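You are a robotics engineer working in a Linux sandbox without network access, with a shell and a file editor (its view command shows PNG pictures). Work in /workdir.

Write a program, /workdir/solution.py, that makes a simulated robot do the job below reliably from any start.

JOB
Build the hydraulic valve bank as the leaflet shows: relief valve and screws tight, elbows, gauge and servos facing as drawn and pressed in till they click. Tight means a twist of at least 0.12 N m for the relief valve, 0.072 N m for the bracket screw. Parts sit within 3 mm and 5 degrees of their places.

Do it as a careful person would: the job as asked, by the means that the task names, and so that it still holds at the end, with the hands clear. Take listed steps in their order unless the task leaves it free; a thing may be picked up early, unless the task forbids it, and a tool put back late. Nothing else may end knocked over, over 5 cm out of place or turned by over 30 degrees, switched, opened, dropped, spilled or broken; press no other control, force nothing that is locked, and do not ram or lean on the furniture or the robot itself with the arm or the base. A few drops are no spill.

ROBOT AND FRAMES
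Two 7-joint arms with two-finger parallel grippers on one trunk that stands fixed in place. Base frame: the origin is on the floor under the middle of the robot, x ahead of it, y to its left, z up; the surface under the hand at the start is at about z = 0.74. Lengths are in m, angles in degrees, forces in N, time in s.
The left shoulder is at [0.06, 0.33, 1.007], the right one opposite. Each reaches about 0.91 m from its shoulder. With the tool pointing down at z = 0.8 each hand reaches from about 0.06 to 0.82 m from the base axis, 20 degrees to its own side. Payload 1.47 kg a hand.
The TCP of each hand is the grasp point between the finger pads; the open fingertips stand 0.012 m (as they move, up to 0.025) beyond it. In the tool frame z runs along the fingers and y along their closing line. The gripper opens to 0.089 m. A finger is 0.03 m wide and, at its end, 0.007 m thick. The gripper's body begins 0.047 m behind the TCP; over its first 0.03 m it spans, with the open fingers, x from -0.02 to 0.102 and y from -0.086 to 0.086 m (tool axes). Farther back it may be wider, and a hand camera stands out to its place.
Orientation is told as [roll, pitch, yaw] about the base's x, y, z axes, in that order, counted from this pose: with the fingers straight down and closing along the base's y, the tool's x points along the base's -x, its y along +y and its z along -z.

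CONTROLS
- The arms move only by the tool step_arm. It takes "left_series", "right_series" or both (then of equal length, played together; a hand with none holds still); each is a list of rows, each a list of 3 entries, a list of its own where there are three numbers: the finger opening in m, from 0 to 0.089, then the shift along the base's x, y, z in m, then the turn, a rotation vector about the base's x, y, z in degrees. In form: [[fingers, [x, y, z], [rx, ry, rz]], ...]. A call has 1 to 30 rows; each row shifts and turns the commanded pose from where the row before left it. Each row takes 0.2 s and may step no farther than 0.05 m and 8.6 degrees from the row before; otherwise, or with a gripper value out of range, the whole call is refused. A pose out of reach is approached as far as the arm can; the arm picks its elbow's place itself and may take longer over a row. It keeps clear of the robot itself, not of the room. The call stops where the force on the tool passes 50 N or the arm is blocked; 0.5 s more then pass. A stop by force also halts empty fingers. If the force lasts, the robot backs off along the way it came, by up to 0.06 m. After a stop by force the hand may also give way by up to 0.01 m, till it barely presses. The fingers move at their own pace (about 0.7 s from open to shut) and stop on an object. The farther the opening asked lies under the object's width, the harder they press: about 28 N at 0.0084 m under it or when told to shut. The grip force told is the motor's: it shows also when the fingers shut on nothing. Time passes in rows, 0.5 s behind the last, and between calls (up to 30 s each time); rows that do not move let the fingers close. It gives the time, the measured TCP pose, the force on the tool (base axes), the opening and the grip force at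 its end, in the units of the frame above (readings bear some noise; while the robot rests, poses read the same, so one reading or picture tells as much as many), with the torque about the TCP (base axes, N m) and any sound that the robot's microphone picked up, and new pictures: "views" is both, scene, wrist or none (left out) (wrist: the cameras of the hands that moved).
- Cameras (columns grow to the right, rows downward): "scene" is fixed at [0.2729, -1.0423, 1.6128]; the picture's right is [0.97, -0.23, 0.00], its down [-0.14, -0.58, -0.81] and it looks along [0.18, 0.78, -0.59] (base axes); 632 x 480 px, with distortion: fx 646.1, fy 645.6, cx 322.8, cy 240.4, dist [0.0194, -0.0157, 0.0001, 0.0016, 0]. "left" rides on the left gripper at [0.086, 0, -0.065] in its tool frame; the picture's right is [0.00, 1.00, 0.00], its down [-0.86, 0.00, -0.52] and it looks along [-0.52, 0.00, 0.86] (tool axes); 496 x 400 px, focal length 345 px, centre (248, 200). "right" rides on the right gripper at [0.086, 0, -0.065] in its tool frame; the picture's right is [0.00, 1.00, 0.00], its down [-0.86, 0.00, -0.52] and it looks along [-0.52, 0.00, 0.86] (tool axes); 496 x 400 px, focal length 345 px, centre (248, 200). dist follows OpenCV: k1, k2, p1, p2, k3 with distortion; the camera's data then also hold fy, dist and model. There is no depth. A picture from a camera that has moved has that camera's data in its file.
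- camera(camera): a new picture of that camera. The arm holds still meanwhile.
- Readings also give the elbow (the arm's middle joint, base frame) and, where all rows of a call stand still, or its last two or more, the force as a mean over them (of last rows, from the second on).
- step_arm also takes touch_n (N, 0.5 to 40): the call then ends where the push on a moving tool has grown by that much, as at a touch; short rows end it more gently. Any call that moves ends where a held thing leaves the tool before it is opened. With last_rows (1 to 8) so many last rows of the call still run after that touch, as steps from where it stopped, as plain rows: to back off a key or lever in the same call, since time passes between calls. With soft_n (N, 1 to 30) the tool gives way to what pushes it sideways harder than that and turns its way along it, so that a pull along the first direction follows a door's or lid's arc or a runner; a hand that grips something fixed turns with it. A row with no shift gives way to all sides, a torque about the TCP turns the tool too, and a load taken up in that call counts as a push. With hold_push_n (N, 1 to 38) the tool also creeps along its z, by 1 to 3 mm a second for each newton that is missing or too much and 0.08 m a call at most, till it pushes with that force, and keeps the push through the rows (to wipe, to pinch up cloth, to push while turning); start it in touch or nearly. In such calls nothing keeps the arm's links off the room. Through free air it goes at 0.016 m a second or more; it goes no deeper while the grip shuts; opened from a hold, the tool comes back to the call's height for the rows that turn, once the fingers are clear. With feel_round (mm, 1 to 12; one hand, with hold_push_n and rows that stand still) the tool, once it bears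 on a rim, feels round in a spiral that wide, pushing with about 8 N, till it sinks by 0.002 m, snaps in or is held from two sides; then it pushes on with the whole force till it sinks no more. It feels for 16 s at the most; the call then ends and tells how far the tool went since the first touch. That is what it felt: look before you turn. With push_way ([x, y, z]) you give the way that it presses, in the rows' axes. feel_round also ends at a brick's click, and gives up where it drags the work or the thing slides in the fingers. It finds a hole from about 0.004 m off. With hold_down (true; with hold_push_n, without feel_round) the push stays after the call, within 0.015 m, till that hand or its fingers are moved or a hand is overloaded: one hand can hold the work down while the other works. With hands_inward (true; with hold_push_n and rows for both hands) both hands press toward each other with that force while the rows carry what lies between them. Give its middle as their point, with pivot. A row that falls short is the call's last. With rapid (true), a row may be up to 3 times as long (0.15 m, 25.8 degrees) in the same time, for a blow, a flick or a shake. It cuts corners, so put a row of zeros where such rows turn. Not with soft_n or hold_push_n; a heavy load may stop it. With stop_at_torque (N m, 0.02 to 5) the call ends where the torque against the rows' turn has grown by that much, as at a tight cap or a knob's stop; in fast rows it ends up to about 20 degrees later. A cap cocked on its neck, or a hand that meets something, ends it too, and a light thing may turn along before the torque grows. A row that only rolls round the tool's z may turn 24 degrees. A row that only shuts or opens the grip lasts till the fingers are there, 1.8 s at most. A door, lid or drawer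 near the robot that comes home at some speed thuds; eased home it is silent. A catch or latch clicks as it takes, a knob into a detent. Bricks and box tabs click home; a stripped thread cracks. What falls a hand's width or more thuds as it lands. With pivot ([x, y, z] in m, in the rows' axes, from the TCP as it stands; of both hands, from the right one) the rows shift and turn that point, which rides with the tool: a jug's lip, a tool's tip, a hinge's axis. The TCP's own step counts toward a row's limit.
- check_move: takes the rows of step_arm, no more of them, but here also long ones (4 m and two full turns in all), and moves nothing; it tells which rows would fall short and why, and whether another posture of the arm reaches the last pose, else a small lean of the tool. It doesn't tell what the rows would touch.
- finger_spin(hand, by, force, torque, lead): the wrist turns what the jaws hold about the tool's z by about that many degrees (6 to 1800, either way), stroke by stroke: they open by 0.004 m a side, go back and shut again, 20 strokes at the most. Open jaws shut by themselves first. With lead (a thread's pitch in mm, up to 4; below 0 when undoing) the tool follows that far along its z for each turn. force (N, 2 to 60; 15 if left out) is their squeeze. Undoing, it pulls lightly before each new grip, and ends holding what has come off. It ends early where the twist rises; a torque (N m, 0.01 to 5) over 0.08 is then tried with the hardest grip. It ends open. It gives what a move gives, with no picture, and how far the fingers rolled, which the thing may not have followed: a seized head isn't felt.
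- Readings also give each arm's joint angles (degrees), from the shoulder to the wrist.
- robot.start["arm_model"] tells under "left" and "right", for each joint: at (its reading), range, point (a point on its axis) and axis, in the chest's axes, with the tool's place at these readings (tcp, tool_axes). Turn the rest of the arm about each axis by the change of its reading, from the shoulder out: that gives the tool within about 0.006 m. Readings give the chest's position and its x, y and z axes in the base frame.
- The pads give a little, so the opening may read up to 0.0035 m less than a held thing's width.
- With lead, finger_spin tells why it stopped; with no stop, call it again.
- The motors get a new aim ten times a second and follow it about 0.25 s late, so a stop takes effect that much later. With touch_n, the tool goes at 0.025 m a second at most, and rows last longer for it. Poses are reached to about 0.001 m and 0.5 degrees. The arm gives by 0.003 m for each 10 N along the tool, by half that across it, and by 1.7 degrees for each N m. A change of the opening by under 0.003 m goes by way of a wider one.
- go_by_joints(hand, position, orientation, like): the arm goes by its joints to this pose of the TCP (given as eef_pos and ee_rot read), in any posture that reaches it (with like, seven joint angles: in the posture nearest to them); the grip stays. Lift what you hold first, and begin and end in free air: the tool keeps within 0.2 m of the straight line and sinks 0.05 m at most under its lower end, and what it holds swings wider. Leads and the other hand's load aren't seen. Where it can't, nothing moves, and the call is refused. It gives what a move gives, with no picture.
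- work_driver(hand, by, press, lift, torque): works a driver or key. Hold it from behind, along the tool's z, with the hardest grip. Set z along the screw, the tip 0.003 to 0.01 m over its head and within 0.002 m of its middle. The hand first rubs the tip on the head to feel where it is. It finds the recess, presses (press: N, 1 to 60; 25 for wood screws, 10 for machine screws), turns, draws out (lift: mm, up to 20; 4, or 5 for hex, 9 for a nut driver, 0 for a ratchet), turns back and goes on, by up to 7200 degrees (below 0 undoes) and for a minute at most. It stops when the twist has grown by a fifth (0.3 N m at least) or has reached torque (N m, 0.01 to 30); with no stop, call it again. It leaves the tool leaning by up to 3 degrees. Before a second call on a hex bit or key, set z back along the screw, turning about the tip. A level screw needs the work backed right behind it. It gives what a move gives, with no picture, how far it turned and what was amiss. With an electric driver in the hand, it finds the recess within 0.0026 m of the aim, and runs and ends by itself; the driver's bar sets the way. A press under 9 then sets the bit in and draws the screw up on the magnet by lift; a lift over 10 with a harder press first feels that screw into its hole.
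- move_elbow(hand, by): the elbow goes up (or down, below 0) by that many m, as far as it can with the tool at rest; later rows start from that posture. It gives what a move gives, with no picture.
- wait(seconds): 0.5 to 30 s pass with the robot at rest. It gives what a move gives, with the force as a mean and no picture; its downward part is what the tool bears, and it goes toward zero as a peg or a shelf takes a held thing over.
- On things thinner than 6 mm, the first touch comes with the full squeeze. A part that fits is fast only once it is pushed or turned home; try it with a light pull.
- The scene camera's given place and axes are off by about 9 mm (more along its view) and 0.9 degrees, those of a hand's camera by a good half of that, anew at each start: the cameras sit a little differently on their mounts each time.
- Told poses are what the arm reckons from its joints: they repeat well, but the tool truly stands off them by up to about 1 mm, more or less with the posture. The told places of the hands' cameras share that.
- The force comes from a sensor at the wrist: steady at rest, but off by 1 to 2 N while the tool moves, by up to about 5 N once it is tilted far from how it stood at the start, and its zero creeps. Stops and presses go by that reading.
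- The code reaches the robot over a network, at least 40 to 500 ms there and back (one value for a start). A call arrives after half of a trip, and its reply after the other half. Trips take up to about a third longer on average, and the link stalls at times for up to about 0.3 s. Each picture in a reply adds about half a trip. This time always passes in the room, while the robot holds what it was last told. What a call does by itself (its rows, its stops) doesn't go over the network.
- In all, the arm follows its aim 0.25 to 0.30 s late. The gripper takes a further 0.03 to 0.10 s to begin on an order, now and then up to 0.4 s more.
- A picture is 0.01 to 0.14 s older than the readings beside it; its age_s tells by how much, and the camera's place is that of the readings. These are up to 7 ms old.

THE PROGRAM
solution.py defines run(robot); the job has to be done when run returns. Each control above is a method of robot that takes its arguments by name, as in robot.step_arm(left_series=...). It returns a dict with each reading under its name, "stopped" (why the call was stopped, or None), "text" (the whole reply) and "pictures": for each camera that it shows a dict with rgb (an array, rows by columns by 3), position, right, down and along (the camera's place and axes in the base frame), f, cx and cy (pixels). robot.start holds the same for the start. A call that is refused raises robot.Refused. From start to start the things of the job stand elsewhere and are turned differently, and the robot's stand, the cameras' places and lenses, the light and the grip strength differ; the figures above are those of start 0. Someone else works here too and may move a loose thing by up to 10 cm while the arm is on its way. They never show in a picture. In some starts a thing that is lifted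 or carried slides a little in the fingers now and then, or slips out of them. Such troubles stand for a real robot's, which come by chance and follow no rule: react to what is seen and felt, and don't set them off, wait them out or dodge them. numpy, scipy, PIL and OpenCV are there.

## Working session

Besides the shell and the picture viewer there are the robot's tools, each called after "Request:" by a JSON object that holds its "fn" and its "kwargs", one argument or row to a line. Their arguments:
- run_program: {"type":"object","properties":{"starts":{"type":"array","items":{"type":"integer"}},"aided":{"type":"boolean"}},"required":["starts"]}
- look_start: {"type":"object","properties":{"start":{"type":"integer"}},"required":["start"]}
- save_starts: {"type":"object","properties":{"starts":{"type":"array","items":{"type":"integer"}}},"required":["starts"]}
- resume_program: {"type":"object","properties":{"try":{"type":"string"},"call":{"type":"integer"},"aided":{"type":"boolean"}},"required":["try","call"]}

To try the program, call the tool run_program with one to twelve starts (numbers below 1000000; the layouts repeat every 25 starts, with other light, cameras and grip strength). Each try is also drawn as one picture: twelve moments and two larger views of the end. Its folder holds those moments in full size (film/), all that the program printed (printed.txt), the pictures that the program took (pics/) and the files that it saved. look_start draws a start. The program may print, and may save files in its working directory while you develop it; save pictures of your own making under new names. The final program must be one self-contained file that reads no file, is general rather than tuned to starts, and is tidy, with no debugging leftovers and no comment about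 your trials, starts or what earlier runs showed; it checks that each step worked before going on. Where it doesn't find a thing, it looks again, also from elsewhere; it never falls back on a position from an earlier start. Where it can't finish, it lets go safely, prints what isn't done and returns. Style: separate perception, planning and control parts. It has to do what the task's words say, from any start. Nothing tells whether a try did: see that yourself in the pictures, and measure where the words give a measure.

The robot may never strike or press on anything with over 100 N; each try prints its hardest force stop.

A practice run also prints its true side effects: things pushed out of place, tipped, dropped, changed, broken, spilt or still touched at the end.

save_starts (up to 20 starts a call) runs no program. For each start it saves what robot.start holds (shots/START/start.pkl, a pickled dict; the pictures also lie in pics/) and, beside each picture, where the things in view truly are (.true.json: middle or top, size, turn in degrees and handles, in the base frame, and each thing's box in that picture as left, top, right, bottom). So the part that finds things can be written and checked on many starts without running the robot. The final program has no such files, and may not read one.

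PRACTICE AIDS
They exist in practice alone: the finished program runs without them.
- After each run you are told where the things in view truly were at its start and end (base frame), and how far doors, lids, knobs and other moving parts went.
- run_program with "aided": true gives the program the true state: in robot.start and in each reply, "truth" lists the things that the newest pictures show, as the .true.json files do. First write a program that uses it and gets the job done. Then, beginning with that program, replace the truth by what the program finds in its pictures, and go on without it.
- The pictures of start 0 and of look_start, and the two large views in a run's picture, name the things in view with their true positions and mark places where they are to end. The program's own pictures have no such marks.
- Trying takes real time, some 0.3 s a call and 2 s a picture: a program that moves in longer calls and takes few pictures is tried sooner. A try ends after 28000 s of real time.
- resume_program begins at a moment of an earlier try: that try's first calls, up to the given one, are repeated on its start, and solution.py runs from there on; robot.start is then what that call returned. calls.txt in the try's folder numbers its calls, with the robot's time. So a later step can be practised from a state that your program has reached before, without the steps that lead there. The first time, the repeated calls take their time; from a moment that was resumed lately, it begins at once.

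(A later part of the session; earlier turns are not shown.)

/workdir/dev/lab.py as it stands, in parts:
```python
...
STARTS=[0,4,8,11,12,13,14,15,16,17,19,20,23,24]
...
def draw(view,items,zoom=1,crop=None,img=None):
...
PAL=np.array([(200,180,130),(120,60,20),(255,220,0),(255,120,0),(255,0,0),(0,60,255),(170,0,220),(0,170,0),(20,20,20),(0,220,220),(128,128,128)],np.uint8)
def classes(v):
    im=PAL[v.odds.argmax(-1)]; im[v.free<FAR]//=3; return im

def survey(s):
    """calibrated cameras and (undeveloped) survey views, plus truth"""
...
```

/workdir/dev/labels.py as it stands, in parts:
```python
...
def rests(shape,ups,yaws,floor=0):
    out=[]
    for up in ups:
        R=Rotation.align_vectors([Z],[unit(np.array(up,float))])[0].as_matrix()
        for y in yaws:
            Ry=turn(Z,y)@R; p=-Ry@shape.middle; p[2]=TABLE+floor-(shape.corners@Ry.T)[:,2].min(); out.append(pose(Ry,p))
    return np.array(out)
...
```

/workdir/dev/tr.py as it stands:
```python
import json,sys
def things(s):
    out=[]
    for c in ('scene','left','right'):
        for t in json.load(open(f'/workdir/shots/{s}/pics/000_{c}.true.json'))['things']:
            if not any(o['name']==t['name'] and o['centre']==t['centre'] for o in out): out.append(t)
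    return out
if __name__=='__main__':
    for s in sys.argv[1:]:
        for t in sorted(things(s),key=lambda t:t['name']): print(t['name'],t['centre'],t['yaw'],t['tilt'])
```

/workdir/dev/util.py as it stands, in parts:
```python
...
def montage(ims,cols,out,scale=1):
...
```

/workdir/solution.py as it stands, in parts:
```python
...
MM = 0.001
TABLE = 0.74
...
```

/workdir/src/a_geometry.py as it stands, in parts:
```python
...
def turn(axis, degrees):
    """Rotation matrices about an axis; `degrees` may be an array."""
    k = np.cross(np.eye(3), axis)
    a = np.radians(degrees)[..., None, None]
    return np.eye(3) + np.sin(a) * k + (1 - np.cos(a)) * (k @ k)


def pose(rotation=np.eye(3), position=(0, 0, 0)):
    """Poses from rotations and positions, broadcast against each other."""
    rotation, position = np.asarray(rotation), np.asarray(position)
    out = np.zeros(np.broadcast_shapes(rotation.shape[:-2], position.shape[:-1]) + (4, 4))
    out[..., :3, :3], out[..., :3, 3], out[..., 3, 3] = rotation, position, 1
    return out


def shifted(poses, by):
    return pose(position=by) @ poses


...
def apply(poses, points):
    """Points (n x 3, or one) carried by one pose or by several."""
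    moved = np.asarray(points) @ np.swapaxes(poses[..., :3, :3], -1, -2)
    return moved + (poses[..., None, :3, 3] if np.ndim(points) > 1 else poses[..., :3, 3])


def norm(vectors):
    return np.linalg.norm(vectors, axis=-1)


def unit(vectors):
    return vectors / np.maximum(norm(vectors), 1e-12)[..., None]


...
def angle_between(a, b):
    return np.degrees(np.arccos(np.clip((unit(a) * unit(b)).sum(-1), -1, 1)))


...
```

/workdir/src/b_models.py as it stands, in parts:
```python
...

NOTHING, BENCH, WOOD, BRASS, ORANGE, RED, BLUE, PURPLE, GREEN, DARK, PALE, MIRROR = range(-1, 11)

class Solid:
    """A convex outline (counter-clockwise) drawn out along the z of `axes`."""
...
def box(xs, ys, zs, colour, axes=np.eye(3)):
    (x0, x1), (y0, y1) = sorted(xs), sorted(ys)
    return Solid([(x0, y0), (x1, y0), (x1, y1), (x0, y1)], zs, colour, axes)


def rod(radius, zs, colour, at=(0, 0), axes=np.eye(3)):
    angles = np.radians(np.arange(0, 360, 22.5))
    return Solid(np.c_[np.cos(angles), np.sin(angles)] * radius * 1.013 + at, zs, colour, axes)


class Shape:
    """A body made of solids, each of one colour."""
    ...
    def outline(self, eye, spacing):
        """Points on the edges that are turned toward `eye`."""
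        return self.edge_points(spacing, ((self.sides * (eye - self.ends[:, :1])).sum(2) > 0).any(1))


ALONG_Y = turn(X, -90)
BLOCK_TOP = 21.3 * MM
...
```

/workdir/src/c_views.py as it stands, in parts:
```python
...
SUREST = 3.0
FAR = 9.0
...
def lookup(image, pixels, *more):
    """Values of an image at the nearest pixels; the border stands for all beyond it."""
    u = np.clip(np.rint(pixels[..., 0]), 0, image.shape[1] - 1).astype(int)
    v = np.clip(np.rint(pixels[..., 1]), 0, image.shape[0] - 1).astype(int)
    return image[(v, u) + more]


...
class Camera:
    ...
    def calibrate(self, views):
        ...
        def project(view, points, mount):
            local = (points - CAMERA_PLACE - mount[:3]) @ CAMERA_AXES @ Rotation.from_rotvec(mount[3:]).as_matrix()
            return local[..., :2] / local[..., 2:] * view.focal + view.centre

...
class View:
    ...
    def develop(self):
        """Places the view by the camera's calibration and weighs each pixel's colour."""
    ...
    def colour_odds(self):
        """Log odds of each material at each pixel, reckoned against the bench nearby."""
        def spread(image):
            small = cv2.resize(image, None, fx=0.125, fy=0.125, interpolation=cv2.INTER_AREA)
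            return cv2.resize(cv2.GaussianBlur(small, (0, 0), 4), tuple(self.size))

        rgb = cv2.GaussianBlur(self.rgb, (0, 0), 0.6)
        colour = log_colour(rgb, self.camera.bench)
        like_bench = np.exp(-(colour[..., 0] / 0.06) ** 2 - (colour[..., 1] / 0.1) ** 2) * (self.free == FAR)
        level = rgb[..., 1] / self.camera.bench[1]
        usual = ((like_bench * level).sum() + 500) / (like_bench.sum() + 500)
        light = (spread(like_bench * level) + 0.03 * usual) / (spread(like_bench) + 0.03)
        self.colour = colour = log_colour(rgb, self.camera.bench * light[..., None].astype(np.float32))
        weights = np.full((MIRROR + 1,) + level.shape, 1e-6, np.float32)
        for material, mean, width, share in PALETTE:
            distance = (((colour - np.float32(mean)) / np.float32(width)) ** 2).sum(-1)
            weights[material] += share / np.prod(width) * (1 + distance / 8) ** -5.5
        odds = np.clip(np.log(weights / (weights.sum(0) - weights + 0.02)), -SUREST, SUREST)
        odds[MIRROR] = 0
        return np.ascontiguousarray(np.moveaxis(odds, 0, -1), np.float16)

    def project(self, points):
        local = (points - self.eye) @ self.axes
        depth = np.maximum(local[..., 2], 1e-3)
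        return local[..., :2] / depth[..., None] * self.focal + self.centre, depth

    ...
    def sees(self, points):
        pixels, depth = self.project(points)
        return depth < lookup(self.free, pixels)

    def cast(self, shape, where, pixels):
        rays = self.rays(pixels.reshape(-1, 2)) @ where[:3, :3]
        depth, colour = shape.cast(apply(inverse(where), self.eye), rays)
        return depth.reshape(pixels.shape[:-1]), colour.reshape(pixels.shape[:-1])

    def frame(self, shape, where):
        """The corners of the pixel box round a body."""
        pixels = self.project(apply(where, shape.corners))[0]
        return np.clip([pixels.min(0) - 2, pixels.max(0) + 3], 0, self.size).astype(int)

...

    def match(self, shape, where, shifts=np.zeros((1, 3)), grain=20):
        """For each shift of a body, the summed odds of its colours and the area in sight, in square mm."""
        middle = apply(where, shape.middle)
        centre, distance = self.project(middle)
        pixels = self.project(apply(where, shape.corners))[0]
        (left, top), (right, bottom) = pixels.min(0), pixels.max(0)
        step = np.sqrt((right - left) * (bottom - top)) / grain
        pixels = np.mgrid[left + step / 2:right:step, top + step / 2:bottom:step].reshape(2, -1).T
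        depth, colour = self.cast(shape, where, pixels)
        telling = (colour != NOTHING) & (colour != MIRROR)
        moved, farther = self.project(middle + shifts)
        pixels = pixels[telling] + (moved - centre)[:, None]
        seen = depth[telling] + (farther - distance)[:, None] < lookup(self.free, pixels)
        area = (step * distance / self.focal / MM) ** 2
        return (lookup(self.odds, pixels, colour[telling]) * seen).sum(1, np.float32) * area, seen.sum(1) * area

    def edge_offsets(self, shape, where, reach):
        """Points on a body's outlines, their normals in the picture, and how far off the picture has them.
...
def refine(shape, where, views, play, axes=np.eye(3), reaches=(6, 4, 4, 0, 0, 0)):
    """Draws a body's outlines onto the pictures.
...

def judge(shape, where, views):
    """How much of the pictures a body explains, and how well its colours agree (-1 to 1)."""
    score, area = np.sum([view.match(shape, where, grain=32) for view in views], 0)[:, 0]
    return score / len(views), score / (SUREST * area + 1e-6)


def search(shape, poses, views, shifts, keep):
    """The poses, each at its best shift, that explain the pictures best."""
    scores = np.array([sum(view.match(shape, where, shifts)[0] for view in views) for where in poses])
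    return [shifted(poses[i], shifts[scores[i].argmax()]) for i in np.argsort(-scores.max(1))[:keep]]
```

View /workdir/tmp/a.png

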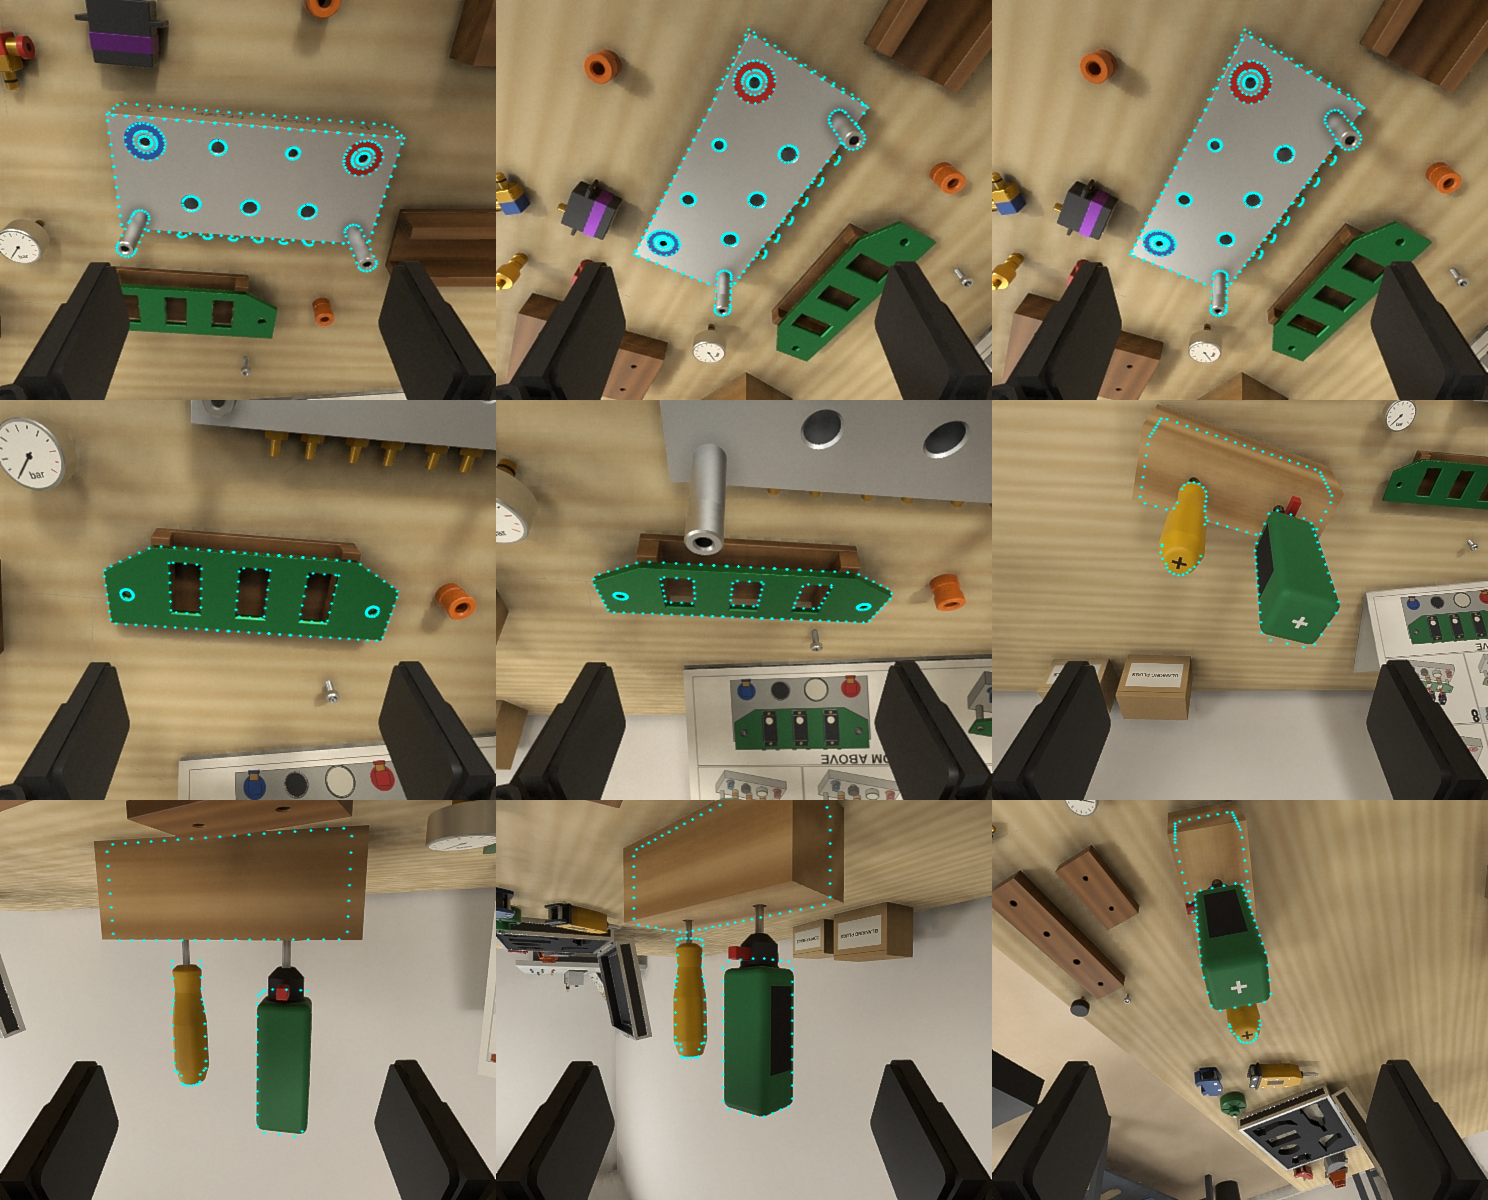

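```bash
cd /workdir; python - <<'E'
s=open('src/b_models.py').read()
a=s.index('ALONG_Y = '); b=s.index('CAMERA_PLACE')
s=s[:a]+'''@dataclass(eq=False)
class Kind:
    """A kind of thing. Its z axis points up when it is fitted."""
    name: str
    shape: Shape
    colour: int                  # the colour that it is spotted by,
    mark: tuple                  # where the patch of that colour is, and its radius
    rests: tuple = ((0, 0, 1),)  # its directions that may point up when it lies on the bench
    round: bool = False
    floors: tuple = (0,)         # heights over the bench that it may lie at


ALONG_Y = turn(X, -90)
BLOCK_TOP = 21.3
POSTS = ((-67, 50), (67, 50))
BORES = ((-36, 38), (0, 38), (36, 38))

BLOCK = Kind("valve block", Shape([
    box((-80, 80), (-14, 60.3), (-BLOCK_TOP, -0.3), MIRROR), box((-80, 80), (-14, 60.3), (-0.3, 0), PALE),
    *[solid for x, colour in ((-61, RED), (61, BLUE)) for solid in (
        rod(10.9, (0, 0.05), colour, (x, 0)), rod(6.4, (0, 0.1), PALE, (x, 0)), rod(3.3, (0, 0.15), DARK, (x, 0)))],
    *[rod(5.1, (0, 32), MIRROR, at) for at in POSTS],
    *[rod(5.3, (0, 0.1), DARK, at) for at in BORES],
    rod(4.4, (0, 0.1), DARK, (21, 0)), rod(3.4, (0, 0.1), DARK, (-21, 0)),
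    *[rod(3.5, (60.3, 71), BRASS, (x + side, 11.4), ALONG_Y) for x, _ in BORES for side in (-7, 7)]]),
    BLUE, (61, 0, 0, 10))

STAND = Kind("tool stand", Shape([
    box((-57, 140), (-33, 33), (0, 70), MIRROR), rod(11, (90, 126), BRASS), rod(14, (126, 195), BRASS),
    box((68, 98), (-15, 30), (70, 116), MIRROR), box((64, 102), (-21, 21), (116, 225), GREEN)]),
    BRASS, (0, 0, 155, 14))

PLATE = Kind("servo plate", Shape([
    box((-44.4, 44.4), (-23.6, -16.4), (0, 4), GREEN), box((-44.4, 44.4), (15.6, 23.6), (0, 4), GREEN),
    box((-27.6, -8.2), (-23.6, 23.6), (0, 4), GREEN), box((8.2, 27.6), (-23.6, 23.6), (0, 4), GREEN),
    Solid([(44.4, -23.6), (52, -23.6), (77.5, -8.8), (77.5, 23.6), (44.4, 23.6)], (0, 4), GREEN),
    Solid([(-44.4, 23.6), (-77.5, 23.6), (-77.5, -8.8), (-52, -23.6), (-44.4, -23.6)], (0, 4), GREEN),
    *[rod(3.2, (4, 4.1), MIRROR, (x, 4.1)) for x, _ in POSTS]]),
    GREEN, (0, 2, 4, 45), floors=(14, 4))

SERVO = Kind("servo", Shape([
    box((-7.25, 7.25), (-14.6, 14.6), (-8.2, 21), DARK), box((-7.25, 7.25), (-21, 21), (0, 2.1), DARK),
    box((-7.4, 7.4), (-14.75, 14.75), (6.8, 14.8), PURPLE),
    rod(2.7, (-14, -8.2), BRASS, (0, -7.1)), rod(4.2, (21, 21.2), PALE, (0, -7.1))]),
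    PURPLE, (0, 0, 10.8, 10), ((1, 0, 0), (-1, 0, 0), (0, 0, -1), (0, 0, 1)))

RED_ELBOW, BLUE_ELBOW = (Kind(name + " elbow", Shape([
    rod(2.8, (-10, 0), BRASS), box((-5.9, 5.9), (-5.9, 5.9), (0, 9.5), BRASS), box((-5.9, 5.9), (-5.9, 5.9), (9.5, 18), colour),
    rod(4.2, (-12, -5.9), BRASS, (0, -11.7), ALONG_Y), rod(5.4, (-15, -12), colour, (0, -11.7), ALONG_Y)]),
    colour, (0, -3, 13, 7), ((1, 0, 0), (-1, 0, 0), (0, -1, 0), (0, 0, -1))) for name, colour in (("red", RED), ("blue", BLUE)))

GAUGE = Kind("gauge", Shape([
    rod(2.8, (-9, 0), BRASS), rod(5, (0, 7), BRASS), rod(13.6, (6.9, 7), PALE),
    rod(13.8, (7, 19), MIRROR), rod(12.5, (19, 19.1), PALE)]),
    PALE, (0, 0, 13, 12), ((0, 0, 1), (0, 0, -1), (1, 0, 0)), round=True)

RELIEF = Kind("relief valve", Shape([rod(3.8, (-8, 0), BRASS), rod(6.3, (0, 8), BRASS), rod(11.2, (8, 20), DARK)]),
              DARK, (0, 0, 14, 11), ((0, 0, 1), (0, 0, -1), (1, 0, 0), (16, 0, 7.4)), round=True)

SPOOL = Kind("spool", Shape([rod(4.8, (-16, 0), BRASS), rod(7.3, (0, 10.5), BRASS), rod(3, (10.5, 16.2), BRASS)]),
             BRASS, (0, 0, 2, 8), ((0, 0, 1), (16, 0, 2.5)), round=True)

COUPLING = Kind("coupling", Shape([rod(7.4, (0, 16.5), ORANGE), rod(3, (-0.05, 16.55), MIRROR)]),
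                ORANGE, (0, 0, 8, 8), ((0, 0, 1), (1, 0, 0)), round=True)

SCREW = Kind("bracket screw", Shape([rod(2.4, (-12, 0), PALE), rod(4.5, (0, 4), PALE)]),
             PALE, (0, 0, 1, 4), ((0, 0, 1), (0, 0, -1), (12, 0, 2.1)), round=True)

'''+s[b:]
open('src/b_models.py','w').write(s)
E
cat > src/d_search.py <<'E'

PLAN_CELL = 2 * MM
PLAN = np.moveaxis(np.mgrid[0.05:1.05:PLAN_CELL, -0.8:0.8:PLAN_CELL], 0, -1)
STILL = (3, 3, 0.4, 0.5, 0.5, 10)
LEANING = (4, 4, 4, 20, 20, 20)


@dataclass(eq=False)
class Thing:
    kind: Kind
    pose: np.ndarray
    merit: float = 0.0

    @property
    def middle(self):
        return apply(self.pose, self.kind.shape.middle)


def plan_cells(points):
    """Where points are on the plan of the bench, as pixels of a map."""
    return ((points[..., :2] - PLAN[0, 0]) / PLAN_CELL)[..., ::-1]


def on_plan(view, image, height):
    """An image laid onto the plan at a height over the bench, and where the view reaches."""
    corners = np.c_[PLAN[[0, 0, 50, 50], [0, 50, 0, 50]], np.full(4, TABLE + height)]
    local = (corners - view.eye) @ view.axes
    warp = np.linalg.lstsq(np.c_[plan_cells(corners), np.ones(4)], local, rcond=None)[0].T
    depth = np.float32(np.add.outer(warp[2, 1] * np.arange(len(PLAN)), warp[2, 0] * np.arange(PLAN.shape[1]) + warp[2, 2]))
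    warp = np.array([[view.focal, 0, view.centre[0]], [0, view.focal, view.centre[1]], [0, 0, 1]]) @ warp
    laid, free = (cv2.warpPerspective(np.float32(layer), warp, PLAN.shape[1::-1], flags=cv2.WARP_INVERSE_MAP | way)
                  for layer, way in ((image, cv2.INTER_LINEAR), (view.free, cv2.INTER_NEAREST)))
    return laid, (depth > 0) & (depth < free)


def votes(views, colours, height):
    """For each cell of the plan, how far the views agree that these colours are there; and if any view tells."""
    total, weight = 0, 0
    for view in views:
        chance, seen = on_plan(view, view.chance(*colours), height)
        total, weight = total + chance * seen, weight + seen
    return np.float32(total / np.maximum(weight, 1)), weight > 0


def resting(kind, ups, step, floor=0):
    """Poses of a thing that stands on the bench with these directions up, its mark over the origin."""
    turns = [turn(Z, np.arange(0, 1 if kind.round and not any(up[:2]) else 360, step))
             @ Rotation.align_vectors([Z], [unit(np.array(up, float))])[0].as_matrix() for up in ups]
    turns = np.vstack(turns)
    places = -turns @ np.multiply(kind.mark[:3], MM)
    places[:, 2] = TABLE + floor * MM - (turns[:, 2] @ kind.shape.corners.T).min(1)
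    return pose(turns, places)


def all_round(kind):
    """Directions all round a thing, some 30 degrees apart."""
    return [turn(Z, yaw) @ turn(Y, pitch) @ Z for pitch in range(0, 181, 30)
            for yaw in np.linspace(0, 360, 1 if kind.round else 1 + int(11 * np.sin(np.radians(pitch))), endpoint=False)]


def best_views(views, point, most=4):
    """The nearest views of a point; all by one camera, where that has two."""
    seeing = sorted((view for view in views if view.sees(point + 12 * MM * np.array([X, -X, Y, -Y])).sum() > 2),
                    key=lambda view: norm(view.eye - point))
    for view in seeing:
        same = [other for other in seeing if other.camera is view.camera]
        if len(same) > 1:
            return same[:most]
    return seeing[:most]


def weigh(kind, where, views):
    """A thing at this pose, with how well the views bear it out (1 at best)."""
    shape = kind.shape
    score, area = np.sum([view.match(shape, where, grain=32) for view in views], 0)[:, 0]
    own, ground, count = np.sum([view.surroundings(shape, where) for view in views], 0)
    if not area or not count:
        return Thing(kind, where)
    return Thing(kind, where, (0.5 + 0.5 * score / (SUREST * area)) * (1 - own / count) * min(1, 0.4 + ground / count))


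def fit_at(kind, spot, views, leaning=False):
    """The pose that explains the views best, of a thing whose mark is near a spot."""
    shape, radius = kind.shape, kind.mark[3] * MM
    if leaning:
        poses = resting(kind, all_round(kind), 30)
    else:
        poses = np.vstack([resting(kind, kind.rests, np.clip(0.35 / shape.radius, 5, 20), floor) for floor in kind.floors])
    across = np.linspace(-1, 1, 7) * np.clip(0.8 * radius, 6 * MM, 18 * MM)
    shifts = np.array(list(itertools.product(across, across, (0, 5 * MM) if leaning else (0,))))
    found = search(shape, shifted(poses, spot * [1, 1, 0]), views, shifts, 8 if leaning else 3)
    refined = [refine(shape, where, views, LEANING if leaning else STILL) for where in found]
    return max((weigh(kind, where, views) for where in refined), key=lambda thing: thing.merit)


def find(kind, count, views):
    """Up to so many things of a kind, the surest first. They are painted out of the views."""
    radius = kind.mark[3] * MM
    height = np.mean(apply(resting(kind, kind.rests[:2], 360, kind.floors[0]), np.multiply(kind.mark[:3], MM))[:, 2]) - TABLE
    strength = cv2.GaussianBlur(votes(views, [kind.colour], height)[0], (0, 0), 0.6 * radius / PLAN_CELL)
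    ground = cv2.GaussianBlur(votes(views, [BENCH, WOOD], height)[0], (0, 0), 2.5 * radius / PLAN_CELL)
    peaks = (strength == cv2.dilate(strength, np.ones((7, 7)))) & (strength > 0.07) & ((ground > 0.4) | (kind is BLOCK))
    things = []
    for spot in PLAN[peaks][np.argsort(-(strength * ground)[peaks])][:count + 6]:
        spot = np.r_[spot, TABLE + height]
        near = best_views(views, spot)
        if near:
            thing = fit_at(kind, spot, near)
            if 0.25 < thing.merit < 0.7 and len(near) > 1 and len(kind.rests) > 1:
                thing = max(thing, fit_at(kind, spot, near, leaning=True), key=lambda other: other.merit)
            things.append(thing)
    found = []
    for thing in sorted(things, key=lambda other: -other.merit):
        if thing.merit > LEAST_MERIT and len(found) < count and all(norm(thing.middle - other.middle) > 9 * MM for other in found):
            found.append(thing)
            for view in views:
                view.paint_out(kind.shape, thing.pose)
    return found, things
LEAST_MERIT=0.4
E
python - <<'E'
s=open('/workdir/src/c_views.py').read()
s=s.replace('''    def project(self, points):
        local = (points - self.eye)''','''    def chance(self, *colours):
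        return (1 / (1 + np.exp(-np.float32(self.odds[..., colours]) * 1.5))).sum(2)

    def project(self, points):
        local = (points - self.eye)''')
s=s.replace('''    def match(self, shape''','''    def drawing(self, shape, where, border):
        """A body's colours in the pixels round it, and those pixels."""
        (left, top), (right, bottom) = np.clip(self.frame(shape, where) + [[-border], [border]], 0, self.size)
        stride = 1 + (right - left) * (bottom - top) // 15000
        depth, colour = (layer.repeat(stride, 0).repeat(stride, 1)[:bottom - top, :right - left] for layer in
                         self.cast(shape, where, np.mgrid[left:right:stride, top:bottom:stride].T + (stride - 1) / 2))
        return colour, np.s_[top:bottom, left:right]

    def surroundings(self, shape, where):
        """Of the pixels just outside a body: how many have its own colours, how many the bench's, and all."""
        width = int(np.clip(2.5 * MM * self.focal / self.project(apply(where, shape.middle))[1], 3, 8))
        colour, window = self.drawing(shape, where, width)
        if not colour.size:
            return 0, 0, 0
        apart = cv2.distanceTransform(np.uint8(colour == NOTHING), cv2.DIST_L2, 3)
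        shown = self.odds[window][(apart > width / 3) & (apart <= width) & (self.free[window] == FAR)].argmax(1)
        return np.isin(shown, shape.colours[shape.colours < DARK]).sum(), (shown <= WOOD).sum(), len(shown)

    def paint_out(self, shape, where):
        """Makes the pixels that a body explains count as bench."""
        colour, window = self.drawing(shape, where, 5)
        if colour.size:
            odds, shown = self.odds[window], self.odds[window].argmax(2)
            for own in np.unique(colour[colour != NOTHING]):
                near = cv2.dilate(np.uint8(colour == own), np.ones((9, 9))) > 0
                odds[near & ((shown == own) | (shown >= DARK))] = np.r_[SUREST, np.full(MIRROR - 1, -SUREST), 0]

    def match(self, shape''')
a=s.index('def judge('); b=s.index('def search(')
s=s[:a]+s[b:]
open('/workdir/src/c_views.py','w').write(s)
E
cat > dev/findtest.py <<'E'
exec(open('dev/lab.py').read())
NAMES={BLOCK:'valve block',PLATE:'servo plate',SERVO:'valve servo',RED_ELBOW:'red elbow',BLUE_ELBOW:'blue elbow',GAUGE:'pressure gauge',RELIEF:'relief valve',SPOOL:'valve spool',COUPLING:'shaft coupling',SCREW:'bracket screw',STAND:'x'}
ORDER=[(BLOCK,1),(STAND,1),(PLATE,1),(SERVO,3),(RED_ELBOW,1),(BLUE_ELBOW,1),(COUPLING,3),(RELIEF,1),(GAUGE,1),(SPOOL,3),(SCREW,2)]
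for s in [int(a) for a in sys.argv[1:]] or STARTS:
    cams,V,T=survey(s); vs=[v.develop() for h in V for v in V[h]]; t0=time.time(); out=[]; ALL=[]
    for k,n in ORDER:
        found,rest=find(k,n,vs); ALL+=found
        tr=[t for t in T if t['name']==NAMES[k]]; txt=[]
        for f in found:
            e=min([(norm(f.middle[:2]-t['centre'][:2])*1000,angle_between(f.pose[:3,2],Z)-t['tilt']) for t in tr] or [(0,0)])
            txt.append(f"{f.merit:.2f}"+(f"(e{e[0]:.0f},t{e[1]:.0f})" if (e[0]>3 or abs(e[1])>8) and k is not SCREW else ''))
        wrong=[r.merit for r in rest if all(norm(r.middle-f.middle)>0.012 for f in found)]
        out.append(k.name.split()[-1][:3]+':'+','.join(txt)+('!MISSING' if len(found)<n else '')+(f"/{max(wrong):.2f}" if wrong else ''))
    print(s,f"{time.time()-t0:.0f}s",' '.join(out))
    pickle.dump([(f.kind.name,f.pose) for f in ALL],open(f'tmp/found{s}.pkl','wb'))
E
python dev/findtest.py 0 4
```

```text
0 16s blo:0.94/0.57 sta:0.81/0.48 pla:0.77/0.28 ser:0.83,0.79,0.76 elb:0.70(e6,t0)/0.17 elb:0.65(e4,t-0) cou:0.86,0.85,0.82/0.13 val:0.79(e3,t0)/0.52 gau:0.98/0.68 spo:0.87,0.86,0.75/0.38 scr:0.81,0.55/0.54
4 15s blo:0.95/0.70 sta:0.92/0.48 pla:0.89/0.31 ser:0.81,0.78,0.78 elb:0.71/0.29 elb:0.67(e3,t-5)/0.15 cou:0.86,0.77,0.74/0.11 val:0.88/0.49 gau:0.97/0.87 spo:0.85,0.84,0.82/0.39 scr:0.88,0.69/0.55
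```

```bash
cd /workdir; python - <<'E'
s=open('dev/findtest.py').read()
s=s.replace("        wrong=[r.merit for r in rest if all(norm(r.middle-f.middle)>0.012 for f in found)]\n","""        wr=[r for r in rest if all(norm(r.middle-f.middle)>max(0.012,k.shape.radius*.8) for f in found)]; wrong=[r.merit for r in wr]
        for r in [f for f in found if f.merit<0.66]+[r for r in sorted(wr,key=lambda r:-r.merit)[:1] if r.merit>0.5]:
            bv=best_views(vs,r.middle)
            if bv:
                im=draw(bv[0],[(k.shape,r.pose)],2,(r.middle,35)).copy(); cv2.putText(im,f"{s} {k.name[-6:]} {r.merit:.2f} {len(bv)}"+('+' if r in found else '-'),(2,12),0,.42,(255,255,255)); IMS.append(im)
""")
s=s.replace("for s in [int(a)","IMS=[]\nfor s in [int(a)")
s+="montage(IMS[:66],11,f'tmp/f{sys.argv[1] if sys.argv[1:] else 0}.png')\n"
open('dev/findtest.py','w').write(s)
E
export OMP_NUM_THREADS=1 OPENBLAS_NUM_THREADS=1; python dev/findtest.py 0 4 8 11 12 13 14 > tmp/o1 & python dev/findtest.py 15 16 17 19 20 23 24 > tmp/o2; wait; cat tmp/o1 tmp/o2; python -c "
import cv2,numpy as np
cv2.imwrite('tmp/a.png',np.vstack([cv2.imread('tmp/f0.png'),cv2.imread('tmp/f15.png')]))"
```

```text
0 17s blo:0.94/0.57 sta:0.81/0.48 pla:0.77/0.28 ser:0.83,0.79,0.76 elb:0.70(e6,t0)/0.17 elb:0.65(e4,t-0) cou:0.86,0.85,0.82/0.13 val:0.79(e3,t0)/0.52 gau:0.98/0.68 spo:0.87,0.86,0.75/0.38 scr:0.81,0.55/0.54
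4 15s blo:0.95/0.70 sta:0.92/0.48 pla:0.89/0.31 ser:0.81,0.78,0.78 elb:0.71/0.29 elb:0.67(e3,t-5)/0.15 cou:0.86,0.77,0.74/0.11 val:0.88/0.49 gau:0.97/0.87 spo:0.85,0.84,0.82/0.39 scr:0.88,0.69/0.55
8 16s blo:0.94/0.52 sta:0.78/0.74 pla:0.91/0.30 ser:0.84(e3,t0),0.82,0.80 elb:0.71/0.11 elb:0.68/0.30 cou:0.86(e3,t0),0.83(e3,t0),0.81/0.16 val:0.91/0.52 gau:0.99/0.84 spo:0.92,0.91(e3,t0),0.87(e4,t0)/0.43 scr:0.86,0.55/0.49
11 15s blo:0.95/0.81 sta:0.82/0.58 pla:0.83/0.33 ser:0.88,0.80,0.77 elb:0.73/0.18 elb:0.69/0.25 cou:0.81,0.80,0.78/0.12 val:0.86/0.46 gau:1.00/0.93 spo:0.87,0.85,0.83(e3,t0)/0.35 scr:0.82,0.66/0.54
12 13s blo:0.94/0.45 sta:0.79/0.61 pla:0.93/0.10 ser:0.85,0.85,0.82 elb:0.75/0.24 elb:0.69/0.11 cou:0.85,0.85,0.75/0.12 val:0.83/0.63 gau:0.99/0.69 spo:0.89,0.89,0.87/0.21 scr:0.52,0.49/0.47
13 15s blo:0.94/0.79 sta:0.64/0.52 pla:0.91/0.28 ser:0.83(e3,t-0),0.78,0.76 elb:0.68/0.16 elb:0.71(e5,t0)/0.10 cou:0.81,0.79,0.79/0.11 val:0.88/0.65 gau:1.00/0.66 spo:0.84,0.78,0.75/0.33 scr:0.91,0.59/0.58
14 12s blo:0.94/0.83 sta:0.82/0.66 pla:0.86/0.31 ser:0.84,0.83,0.82 elb:0.74/0.12 elb:0.71 cou:0.83,0.81,0.79/0.12 val:0.80/0.43 gau:0.99/0.57 spo:0.89,0.85,0.84/0.17 scr:0.85,0.62/0.58
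15 15s blo:0.96/0.63 sta:0.72/0.52 pla:0.77/0.31 ser:0.83,0.82,0.79 elb:0.71/0.06 elb:0.66(e2,t-14) cou:0.83,0.80,0.80/0.09 val:0.88/0.51 gau:0.69(e598,t-180)/0.67 spo:0.92,0.87,0.77/0.37 scr:0.83,0.77/0.67
16 14s blo:0.94/0.51 sta:0.82/0.76 pla:0.94/0.32 ser:0.85,0.82,0.80 elb:0.68/0.11 elb:0.70/0.23 cou:0.81,0.80,0.77/0.11 val:0.85/0.51 gau:0.99/0.91 spo:0.92,0.90,0.89/0.28 scr:0.83,0.69/0.61
17 18s blo:0.92/0.66 sta:0.79/0.64 pla:0.88/0.28 ser:0.83,0.81,0.69 elb:0.73/0.17 elb:0.66 cou:0.84,0.83,0.79/0.12 val:0.91/0.53 gau:1.00/0.83 spo:0.89,0.88,0.87/0.30 scr:0.81,0.75/0.74
19 13s blo:0.94/0.73 sta:0.90/0.38 pla:0.82/0.28 ser:0.83,0.82,0.79 elb:0.75/0.30 elb:0.72/0.06 cou:0.82,0.80,0.78/0.11 val:0.88/0.49 gau:1.00(e484,t90)/1.00 spo:0.85,0.82,0.79/0.36 scr:0.89,0.66/0.66
20 14s blo:0.91/0.78 sta:0.84/0.65 pla:0.90/0.33 ser:0.84,0.82,0.82 elb:0.71(e4,t-0)/0.32 elb:0.68/0.18 cou:0.86,0.84,0.83/0.15 val:0.84/0.43 gau:0.96(e575,t90)/0.69 spo:0.90,0.86,0.83/0.37 scr:0.80,0.79/0.69
23 14s blo:0.94/0.74 sta:0.64/0.51 pla:0.95/0.27 ser:0.87,0.84,0.84 elb:0.73/0.21 elb:0.73(e2,t-9) cou:0.82,0.81,0.79/0.18 val:0.86/0.55 gau:1.00(e69,t0)/1.00 spo:0.89,0.89,0.88/0.24 scr:0.89,0.70/0.66
24 14s blo:0.94/0.77 sta:0.73/0.32 pla:0.77(e3,t0)/0.31 ser:0.81(e4,t0),0.80(e3,t0),0.79(e4,t-0) elb:0.70(e4,t-7)/0.21 elb:0.68(e7,t-10)/0.15 cou:0.79(e4,t0),0.78(e4,t0),0.75(e4,t0)/0.12 val:0.82(e4,t0)/0.57 gau:1.00(e4,t0)/0.71 spo:0.86(e4,t0),0.83(e3,t0),0.81(e4,t0)/0.30 scr:0.89,0.59/0.55
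```

View /workdir/tmp/a.png

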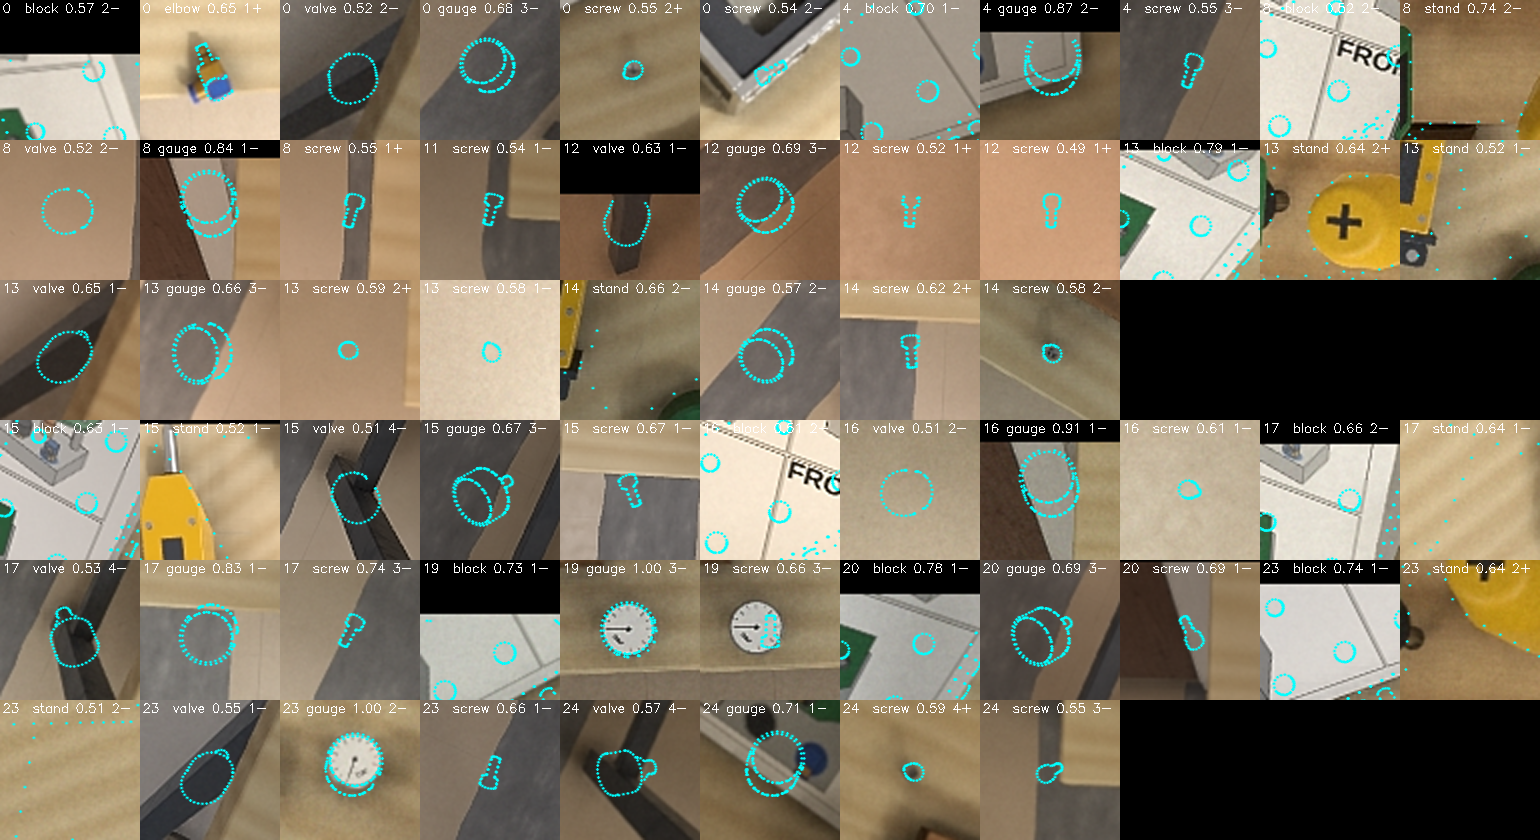

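```bash
cd /workdir; python - <<'E'
s=open('src/b_models.py').read()
s=s.replace("DARK, PALE, MIRROR = range(-1, 11)","DARK, PALE, GREY, MIRROR = range(-1, 12)")
s=s.replace('''Shape([rod(2.4, (-12, 0), PALE), rod(4.5, (0, 4), PALE)]),
             PALE,''','''Shape([rod(2.4, (-12, 0), GREY), rod(4.5, (0, 4), GREY)]),
             GREY,''')
open('src/b_models.py','w').write(s)
s=open('src/c_views.py').read()
s=s.replace('''        odds = np.clip(np.log(weights / (weights.sum(0) - weights + 0.02)), -SUREST, SUREST)
        odds[MIRROR] = 0''','''        total = weights.sum(0)
        self.shown = weights.argmax(0).astype(np.uint8)
        weights[GREY] = 8 * (weights[DARK] + weights[PALE])
        odds = np.log(weights / (np.maximum(total - weights, 0) + 0.02))
        odds[GREY] = np.log(weights[GREY] / (np.maximum(total - weights[GREY] / 8, 0) + 0.02))
        odds[MIRROR] = 0
        odds = np.clip(odds, -SUREST, SUREST)''')
a=s.index('    def surroundings('); b=s.index('    def match(')
s=s[:a]+'''    def surroundings(self, shape, where):
        """The materials that show just outside a body's outline."""
        width = int(np.clip(2.5 * MM * self.focal / self.project(apply(where, shape.middle))[1], 3, 8))
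        colour, window = self.drawing(shape, where, width)
        apart = cv2.distanceTransform(np.uint8(colour == NOTHING), cv2.DIST_L2, 3)
        return self.shown[window][(apart > width / 3) & (apart <= width) & (self.free[window] == FAR)]

    def paint_out(self, shape, where):
        """Makes the pixels that a body explains count as bench."""
        colour, window = self.drawing(shape, where, 5)
        shown = self.shown[window]
        for own in np.unique(colour[colour != NOTHING]):
            explained = (cv2.dilate(np.uint8(colour == own), np.ones((9, 9))) > 0) & ((shown == own) | (shown >= DARK))
            self.odds[window][explained], shown[explained] = np.r_[SUREST, np.full(MIRROR - 1, -SUREST), 0], BENCH

'''+s[b:]
s=s.replace('''        (left, top), (right, bottom) = np.clip(self.frame(shape, where) + [[-border], [border]], 0, self.size)
        stride''','''        low, high = self.frame(shape, where)
        (left, top), (right, bottom) = np.maximum(low - border, 0), np.minimum(high + border, self.size)
        stride''')
open('src/c_views.py','w').write(s)
s=open('src/d_search.py').read()
a=s.index('def weigh('); b=s.index('def fit_at(')
s=s[:a]+'''def weigh(kind, where, views):
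    """A thing at this pose, with how well the views bear it out (1 at best)."""
    shape = kind.shape
    score, area = np.sum([view.match(shape, where, grain=32) for view in views], 0)[:, 0]
    around = np.concatenate([view.surroundings(shape, where) for view in views])
    offsets, sharpness = np.hstack([view.edge_offsets(shape, where, 0)[2:] for view in views])
    if not (area and len(around) and len(offsets)):
        return Thing(kind, where)
    colours = 0.5 + 0.5 * score / (SUREST * (area + 0.03 * len(views) * (shape.radius / MM) ** 2))
    edges = np.mean(sharpness / 3 * np.exp(-(offsets / 1.5) ** 2))
    ground = 0.5 + np.mean(around <= WOOD) - np.mean(around == kind.colour)
    return Thing(kind, where, colours * min(1, 0.25 + 1.5 * edges) * np.clip(ground, 0, 1))


def bench_outline(views):
    """Which cells of the plan are on the bench."""
    total, weight = 0, 1e-6
    for view in views:
        yellow = (view.shown == BENCH) & (view.colour[..., 1] - view.colour[..., 0] > -0.05)
        chance, seen = on_plan(view, yellow, 0)
        total, weight = total + chance * seen, weight + seen
    top = np.uint8(cv2.GaussianBlur(np.float32(total / weight), (0, 0), 2) > 0.55)
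    _, patches, sizes, _ = cv2.connectedComponentsWithStats(cv2.morphologyEx(top, cv2.MORPH_OPEN, np.ones((9, 9))))
    hull = cv2.convexHull(cv2.findNonZero(np.uint8(patches == 1 + sizes[1:, cv2.CC_STAT_AREA].argmax())))
    return cv2.fillConvexPoly(np.zeros_like(top), hull, 1)


'''+s[b:]
s=s.replace("def find(kind, count, views):","def find(kind, count, views, area):")
s=s.replace("((ground > 0.4) | (kind is BLOCK))","((ground > 0.25) | (kind is BLOCK)) & (area > 0)")
open('src/d_search.py','w').write(s)
s=open('dev/findtest.py').read()
s=s.replace("ALL=[]\n","ALL=[]; area=cv2.dilate(bench_outline(vs),np.ones((9,9))); cv2.imwrite(f'tmp/area{s}.png',area*255)\n").replace("find(k,n,vs)","find(k,n,vs,area)").replace("f.merit<0.66]","f.merit<0.6 or k is SCREW]").replace("r.merit>0.5]","r.merit>0.4]")
open('dev/findtest.py','w').write(s)
s=open('dev/lab.py').read()
s=s.replace("im=PAL[v.odds.argmax(-1)]","im=PAL[v.shown]")
open('dev/lab.py','w').write(s)
E
cat > dev/ft.sh <<'E'
export OMP_NUM_THREADS=1 OPENBLAS_NUM_THREADS=1; python dev/findtest.py 0 4 8 11 12 13 14 > tmp/o1 & python dev/findtest.py 15 16 17 19 20 23 24 > tmp/o2; wait; cat tmp/o1 tmp/o2 | sed 's/(e[0-4],t-\?[0-8])//g; s/0\././g'; python -c "
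import cv2,numpy as np
cv2.imwrite('tmp/a.png',np.vstack([cv2.imread('tmp/f0.png'),cv2.imread('tmp/f15.png')]))"
E
bash dev/ft.sh
```

```text
0 16s blo:.93/.41 sta:.64/.35 pla:.76/.17 ser:.82,.79,.75 elb:.75(e6,t0)/.12 elb:.69/.05 cou:.86,.84,.81/.14 val:.78/.24 gau:.97/.25 spo:.85,.84,.74/.33 scr:.88,.69/.57
4 13s blo:.94/.50 sta:.70/.28 pla:.97/.21 ser:.80,.78,.78 elb:.72/.15 elb:.71/.09 cou:.85,.78,.74/.11 val:.87/.23 gau:.96/.56 spo:.84,.84,.81/.37 scr:.93,.73/.68
8 14s blo:.93/.43 sta:.65/.59 pla:.98/.22 ser:.84,.82,.79 elb:.71/.08 elb:.70(e7,t-13)/.32 cou:.85,.82,.81/.11 val:.90/.39 gau:.98/.27 spo:.91,.89,.86/.11 scr:.90,.68/.66
11 13s blo:.94/.63 sta:.76/.38 pla:.93/.23 ser:.87,.80,.78 elb:.73/.13 elb:.69/.18 cou:.80,.79,.78/.13 val:.85/.19 gau:.99/.60 spo:.89,.86,.84/.29 scr:.89,.68/.61
12 10s blo:.93/.40 sta:.77/.34 pla:.98 ser:.85,.85,.81 elb:.75/.19 elb:.69/.00 cou:.85,.85,.75/.12 val:.82/.29 gau:.98/.68 spo:.88,.87,.86/.17 scr:.64,.61/.54
13 14s blo:.93/.56 sta:.54/.37 pla:.98/.27 ser:.83,.77,.76 elb:.71(e6,t-9)/.10 elb:.72(e5,t0)/.14 cou:.80,.78,.78/.11 val:.87/.36 gau:.67(e418,t90)/.32 spo:.83,.82,.78/.25 scr:.88,.71/.70
14 11s blo:.93/.63 sta:.78/.33 pla:.92/.20 ser:.83,.82,.82 elb:.74/.08 elb:.70/.08 cou:.83,.80,.78/.12 val:.79/.16 gau:.98/.50 spo:.88,.84,.84/.05 scr:.90,.76/.74
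15 14s blo:.95/.49 sta:.61/.37 pla:.83/.21 ser:.83,.82,.78 elb:.71/.06 elb:.68(e6,t6)/.00 cou:.83,.79,.79/.09 val:.87/.41 gau:.77/.52 spo:.90,.85,.78/.36 scr:.86,.69/.67
16 13s blo:.93/.42 sta:.80/.53 pla:.98/.28 ser:.85,.82,.80 elb:.71/.10 elb:.73(e6,t0)/.22 cou:.80,.80,.76/.11 val:.84/.34 gau:.98/.35 spo:.90,.89,.88/.21 scr:.96,.86/.81
17 18s blo:.92/.52 sta:.71/.37 pla:.98/.21 ser:.83,.81,.67 elb:.72/.14 elb:.71(e3,t-12)/.04 cou:.84,.83,.78/.13 val:.90/.23 gau:.99/.28 spo:.87,.87,.86/.16 scr:.87,.76/.67
19 8s blo:.93/.44 sta:.83/.26 pla:.95/.27 ser:.83,.82,.79 elb:.75/.19 elb:.72/.15 cou:.81,.80,.78/.11 val:.87/.37 gau:.99/.93 spo:.84,.81,.78/.29 scr:.93,.91/.76
20 11s blo:.93/.49 sta:.79/.40 pla:.98/.25 ser:.83,.82,.81 elb:.74/.19 elb:.68/.10 cou:.85,.83,.83/.13 val:.83/.24 gau:.53(e6,t31)/.49 spo:.92,.85,.82/.36 scr:.85,.84/.81
23 12s blo:.93/.47 sta:.52/.27 pla:.98/.17 ser:.87,.84,.83 elb:.72/.15 elb:.70/.08 cou:.81,.81,.79/.17 val:.86/.31 gau:.99/.55 spo:.88,.87,.87/.14 scr:.94,.72/.65
24 14s blo:.93/.42 sta:.52/.18 pla:.81/.19 ser:.81,.80,.79 elb:.70/.12 elb:.70(e7,t-10)/.09 cou:.79,.77,.75/.12 val:.81/.40 gau:.99/.54 spo:.85,.82,.80/.21 scr:.92,.90/.69
```

View /workdir/tmp/a.png

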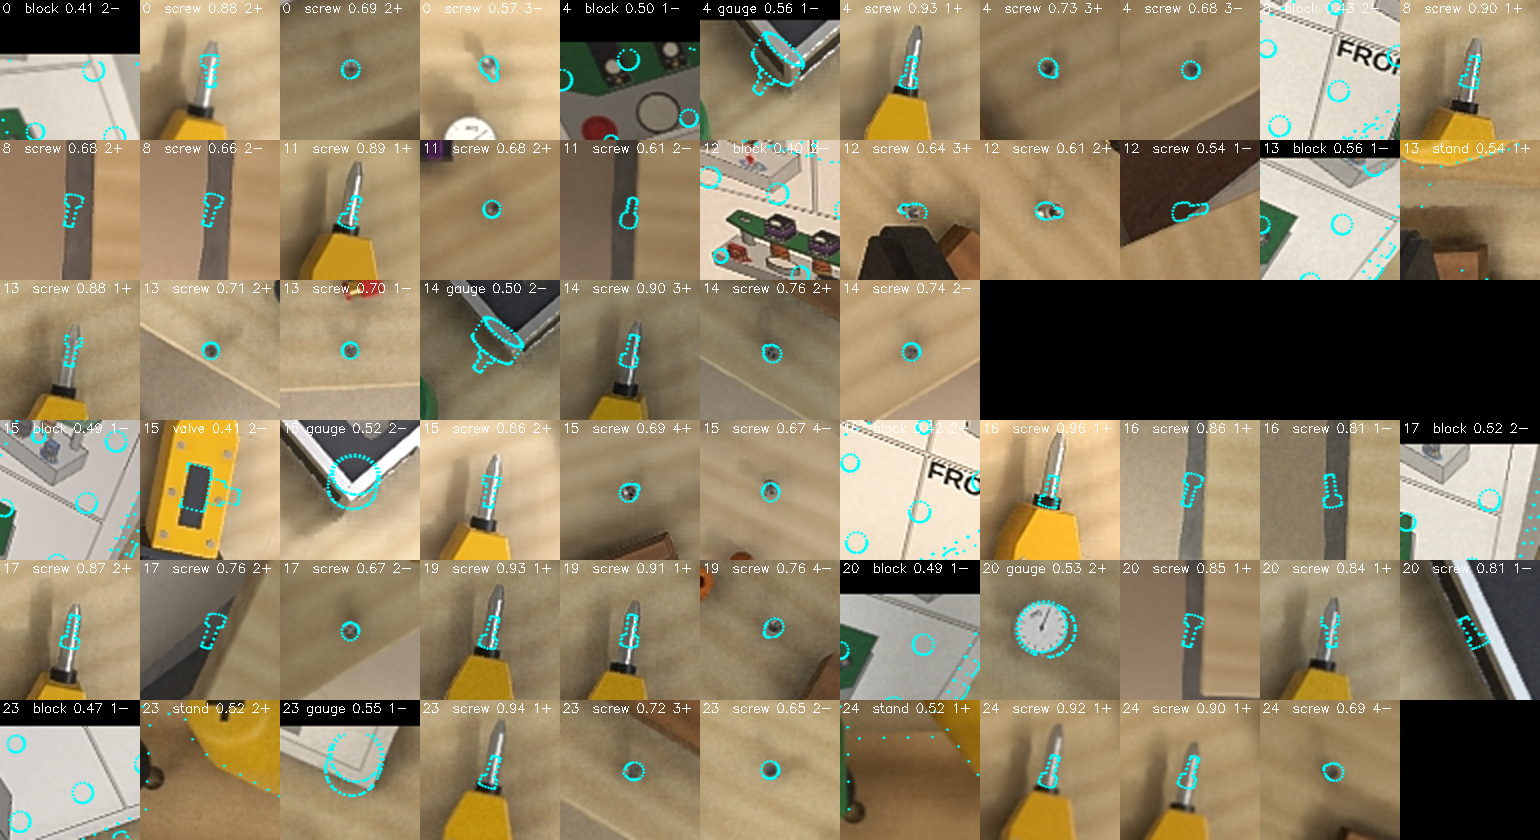

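```bash
cd /workdir; cat > tmp/t.py <<'E'
exec(open('dev/lab.py').read())
ims=[]
for s,name in [(13,'gauge'),(20,'gauge'),(19,'gauge'),(8,'screw'),(16,'screw'),(20,'screw')]:
    cams,V,T=survey(s); c=np.array([t for t in T if name in t['name']][0]['centre'])
    vs=[v.develop() for h in V for v in V[h]]; area=bench_outline(vs); print(s,c,lookup(area,plan_cells(c)))
    for v in (best_views(vs,c)*2)[:2]: ims+=[draw(v,[],3,(c,25)),draw(v,[],3,(c,25),classes(v))]
montage(ims,8,'tmp/a.png')
E
python tmp/t.py
```

```text
13 [ 0.56 -0.26  0.75] 1
20 [ 0.78 -0.15  0.75] 1
19 [ 0.51 -0.32  0.75] 1
8 [ 0.49 -0.38  0.75] 1
16 [ 0.42 -0.03  0.75] 1
20 [ 0.49 -0.42  0.75] 1
```

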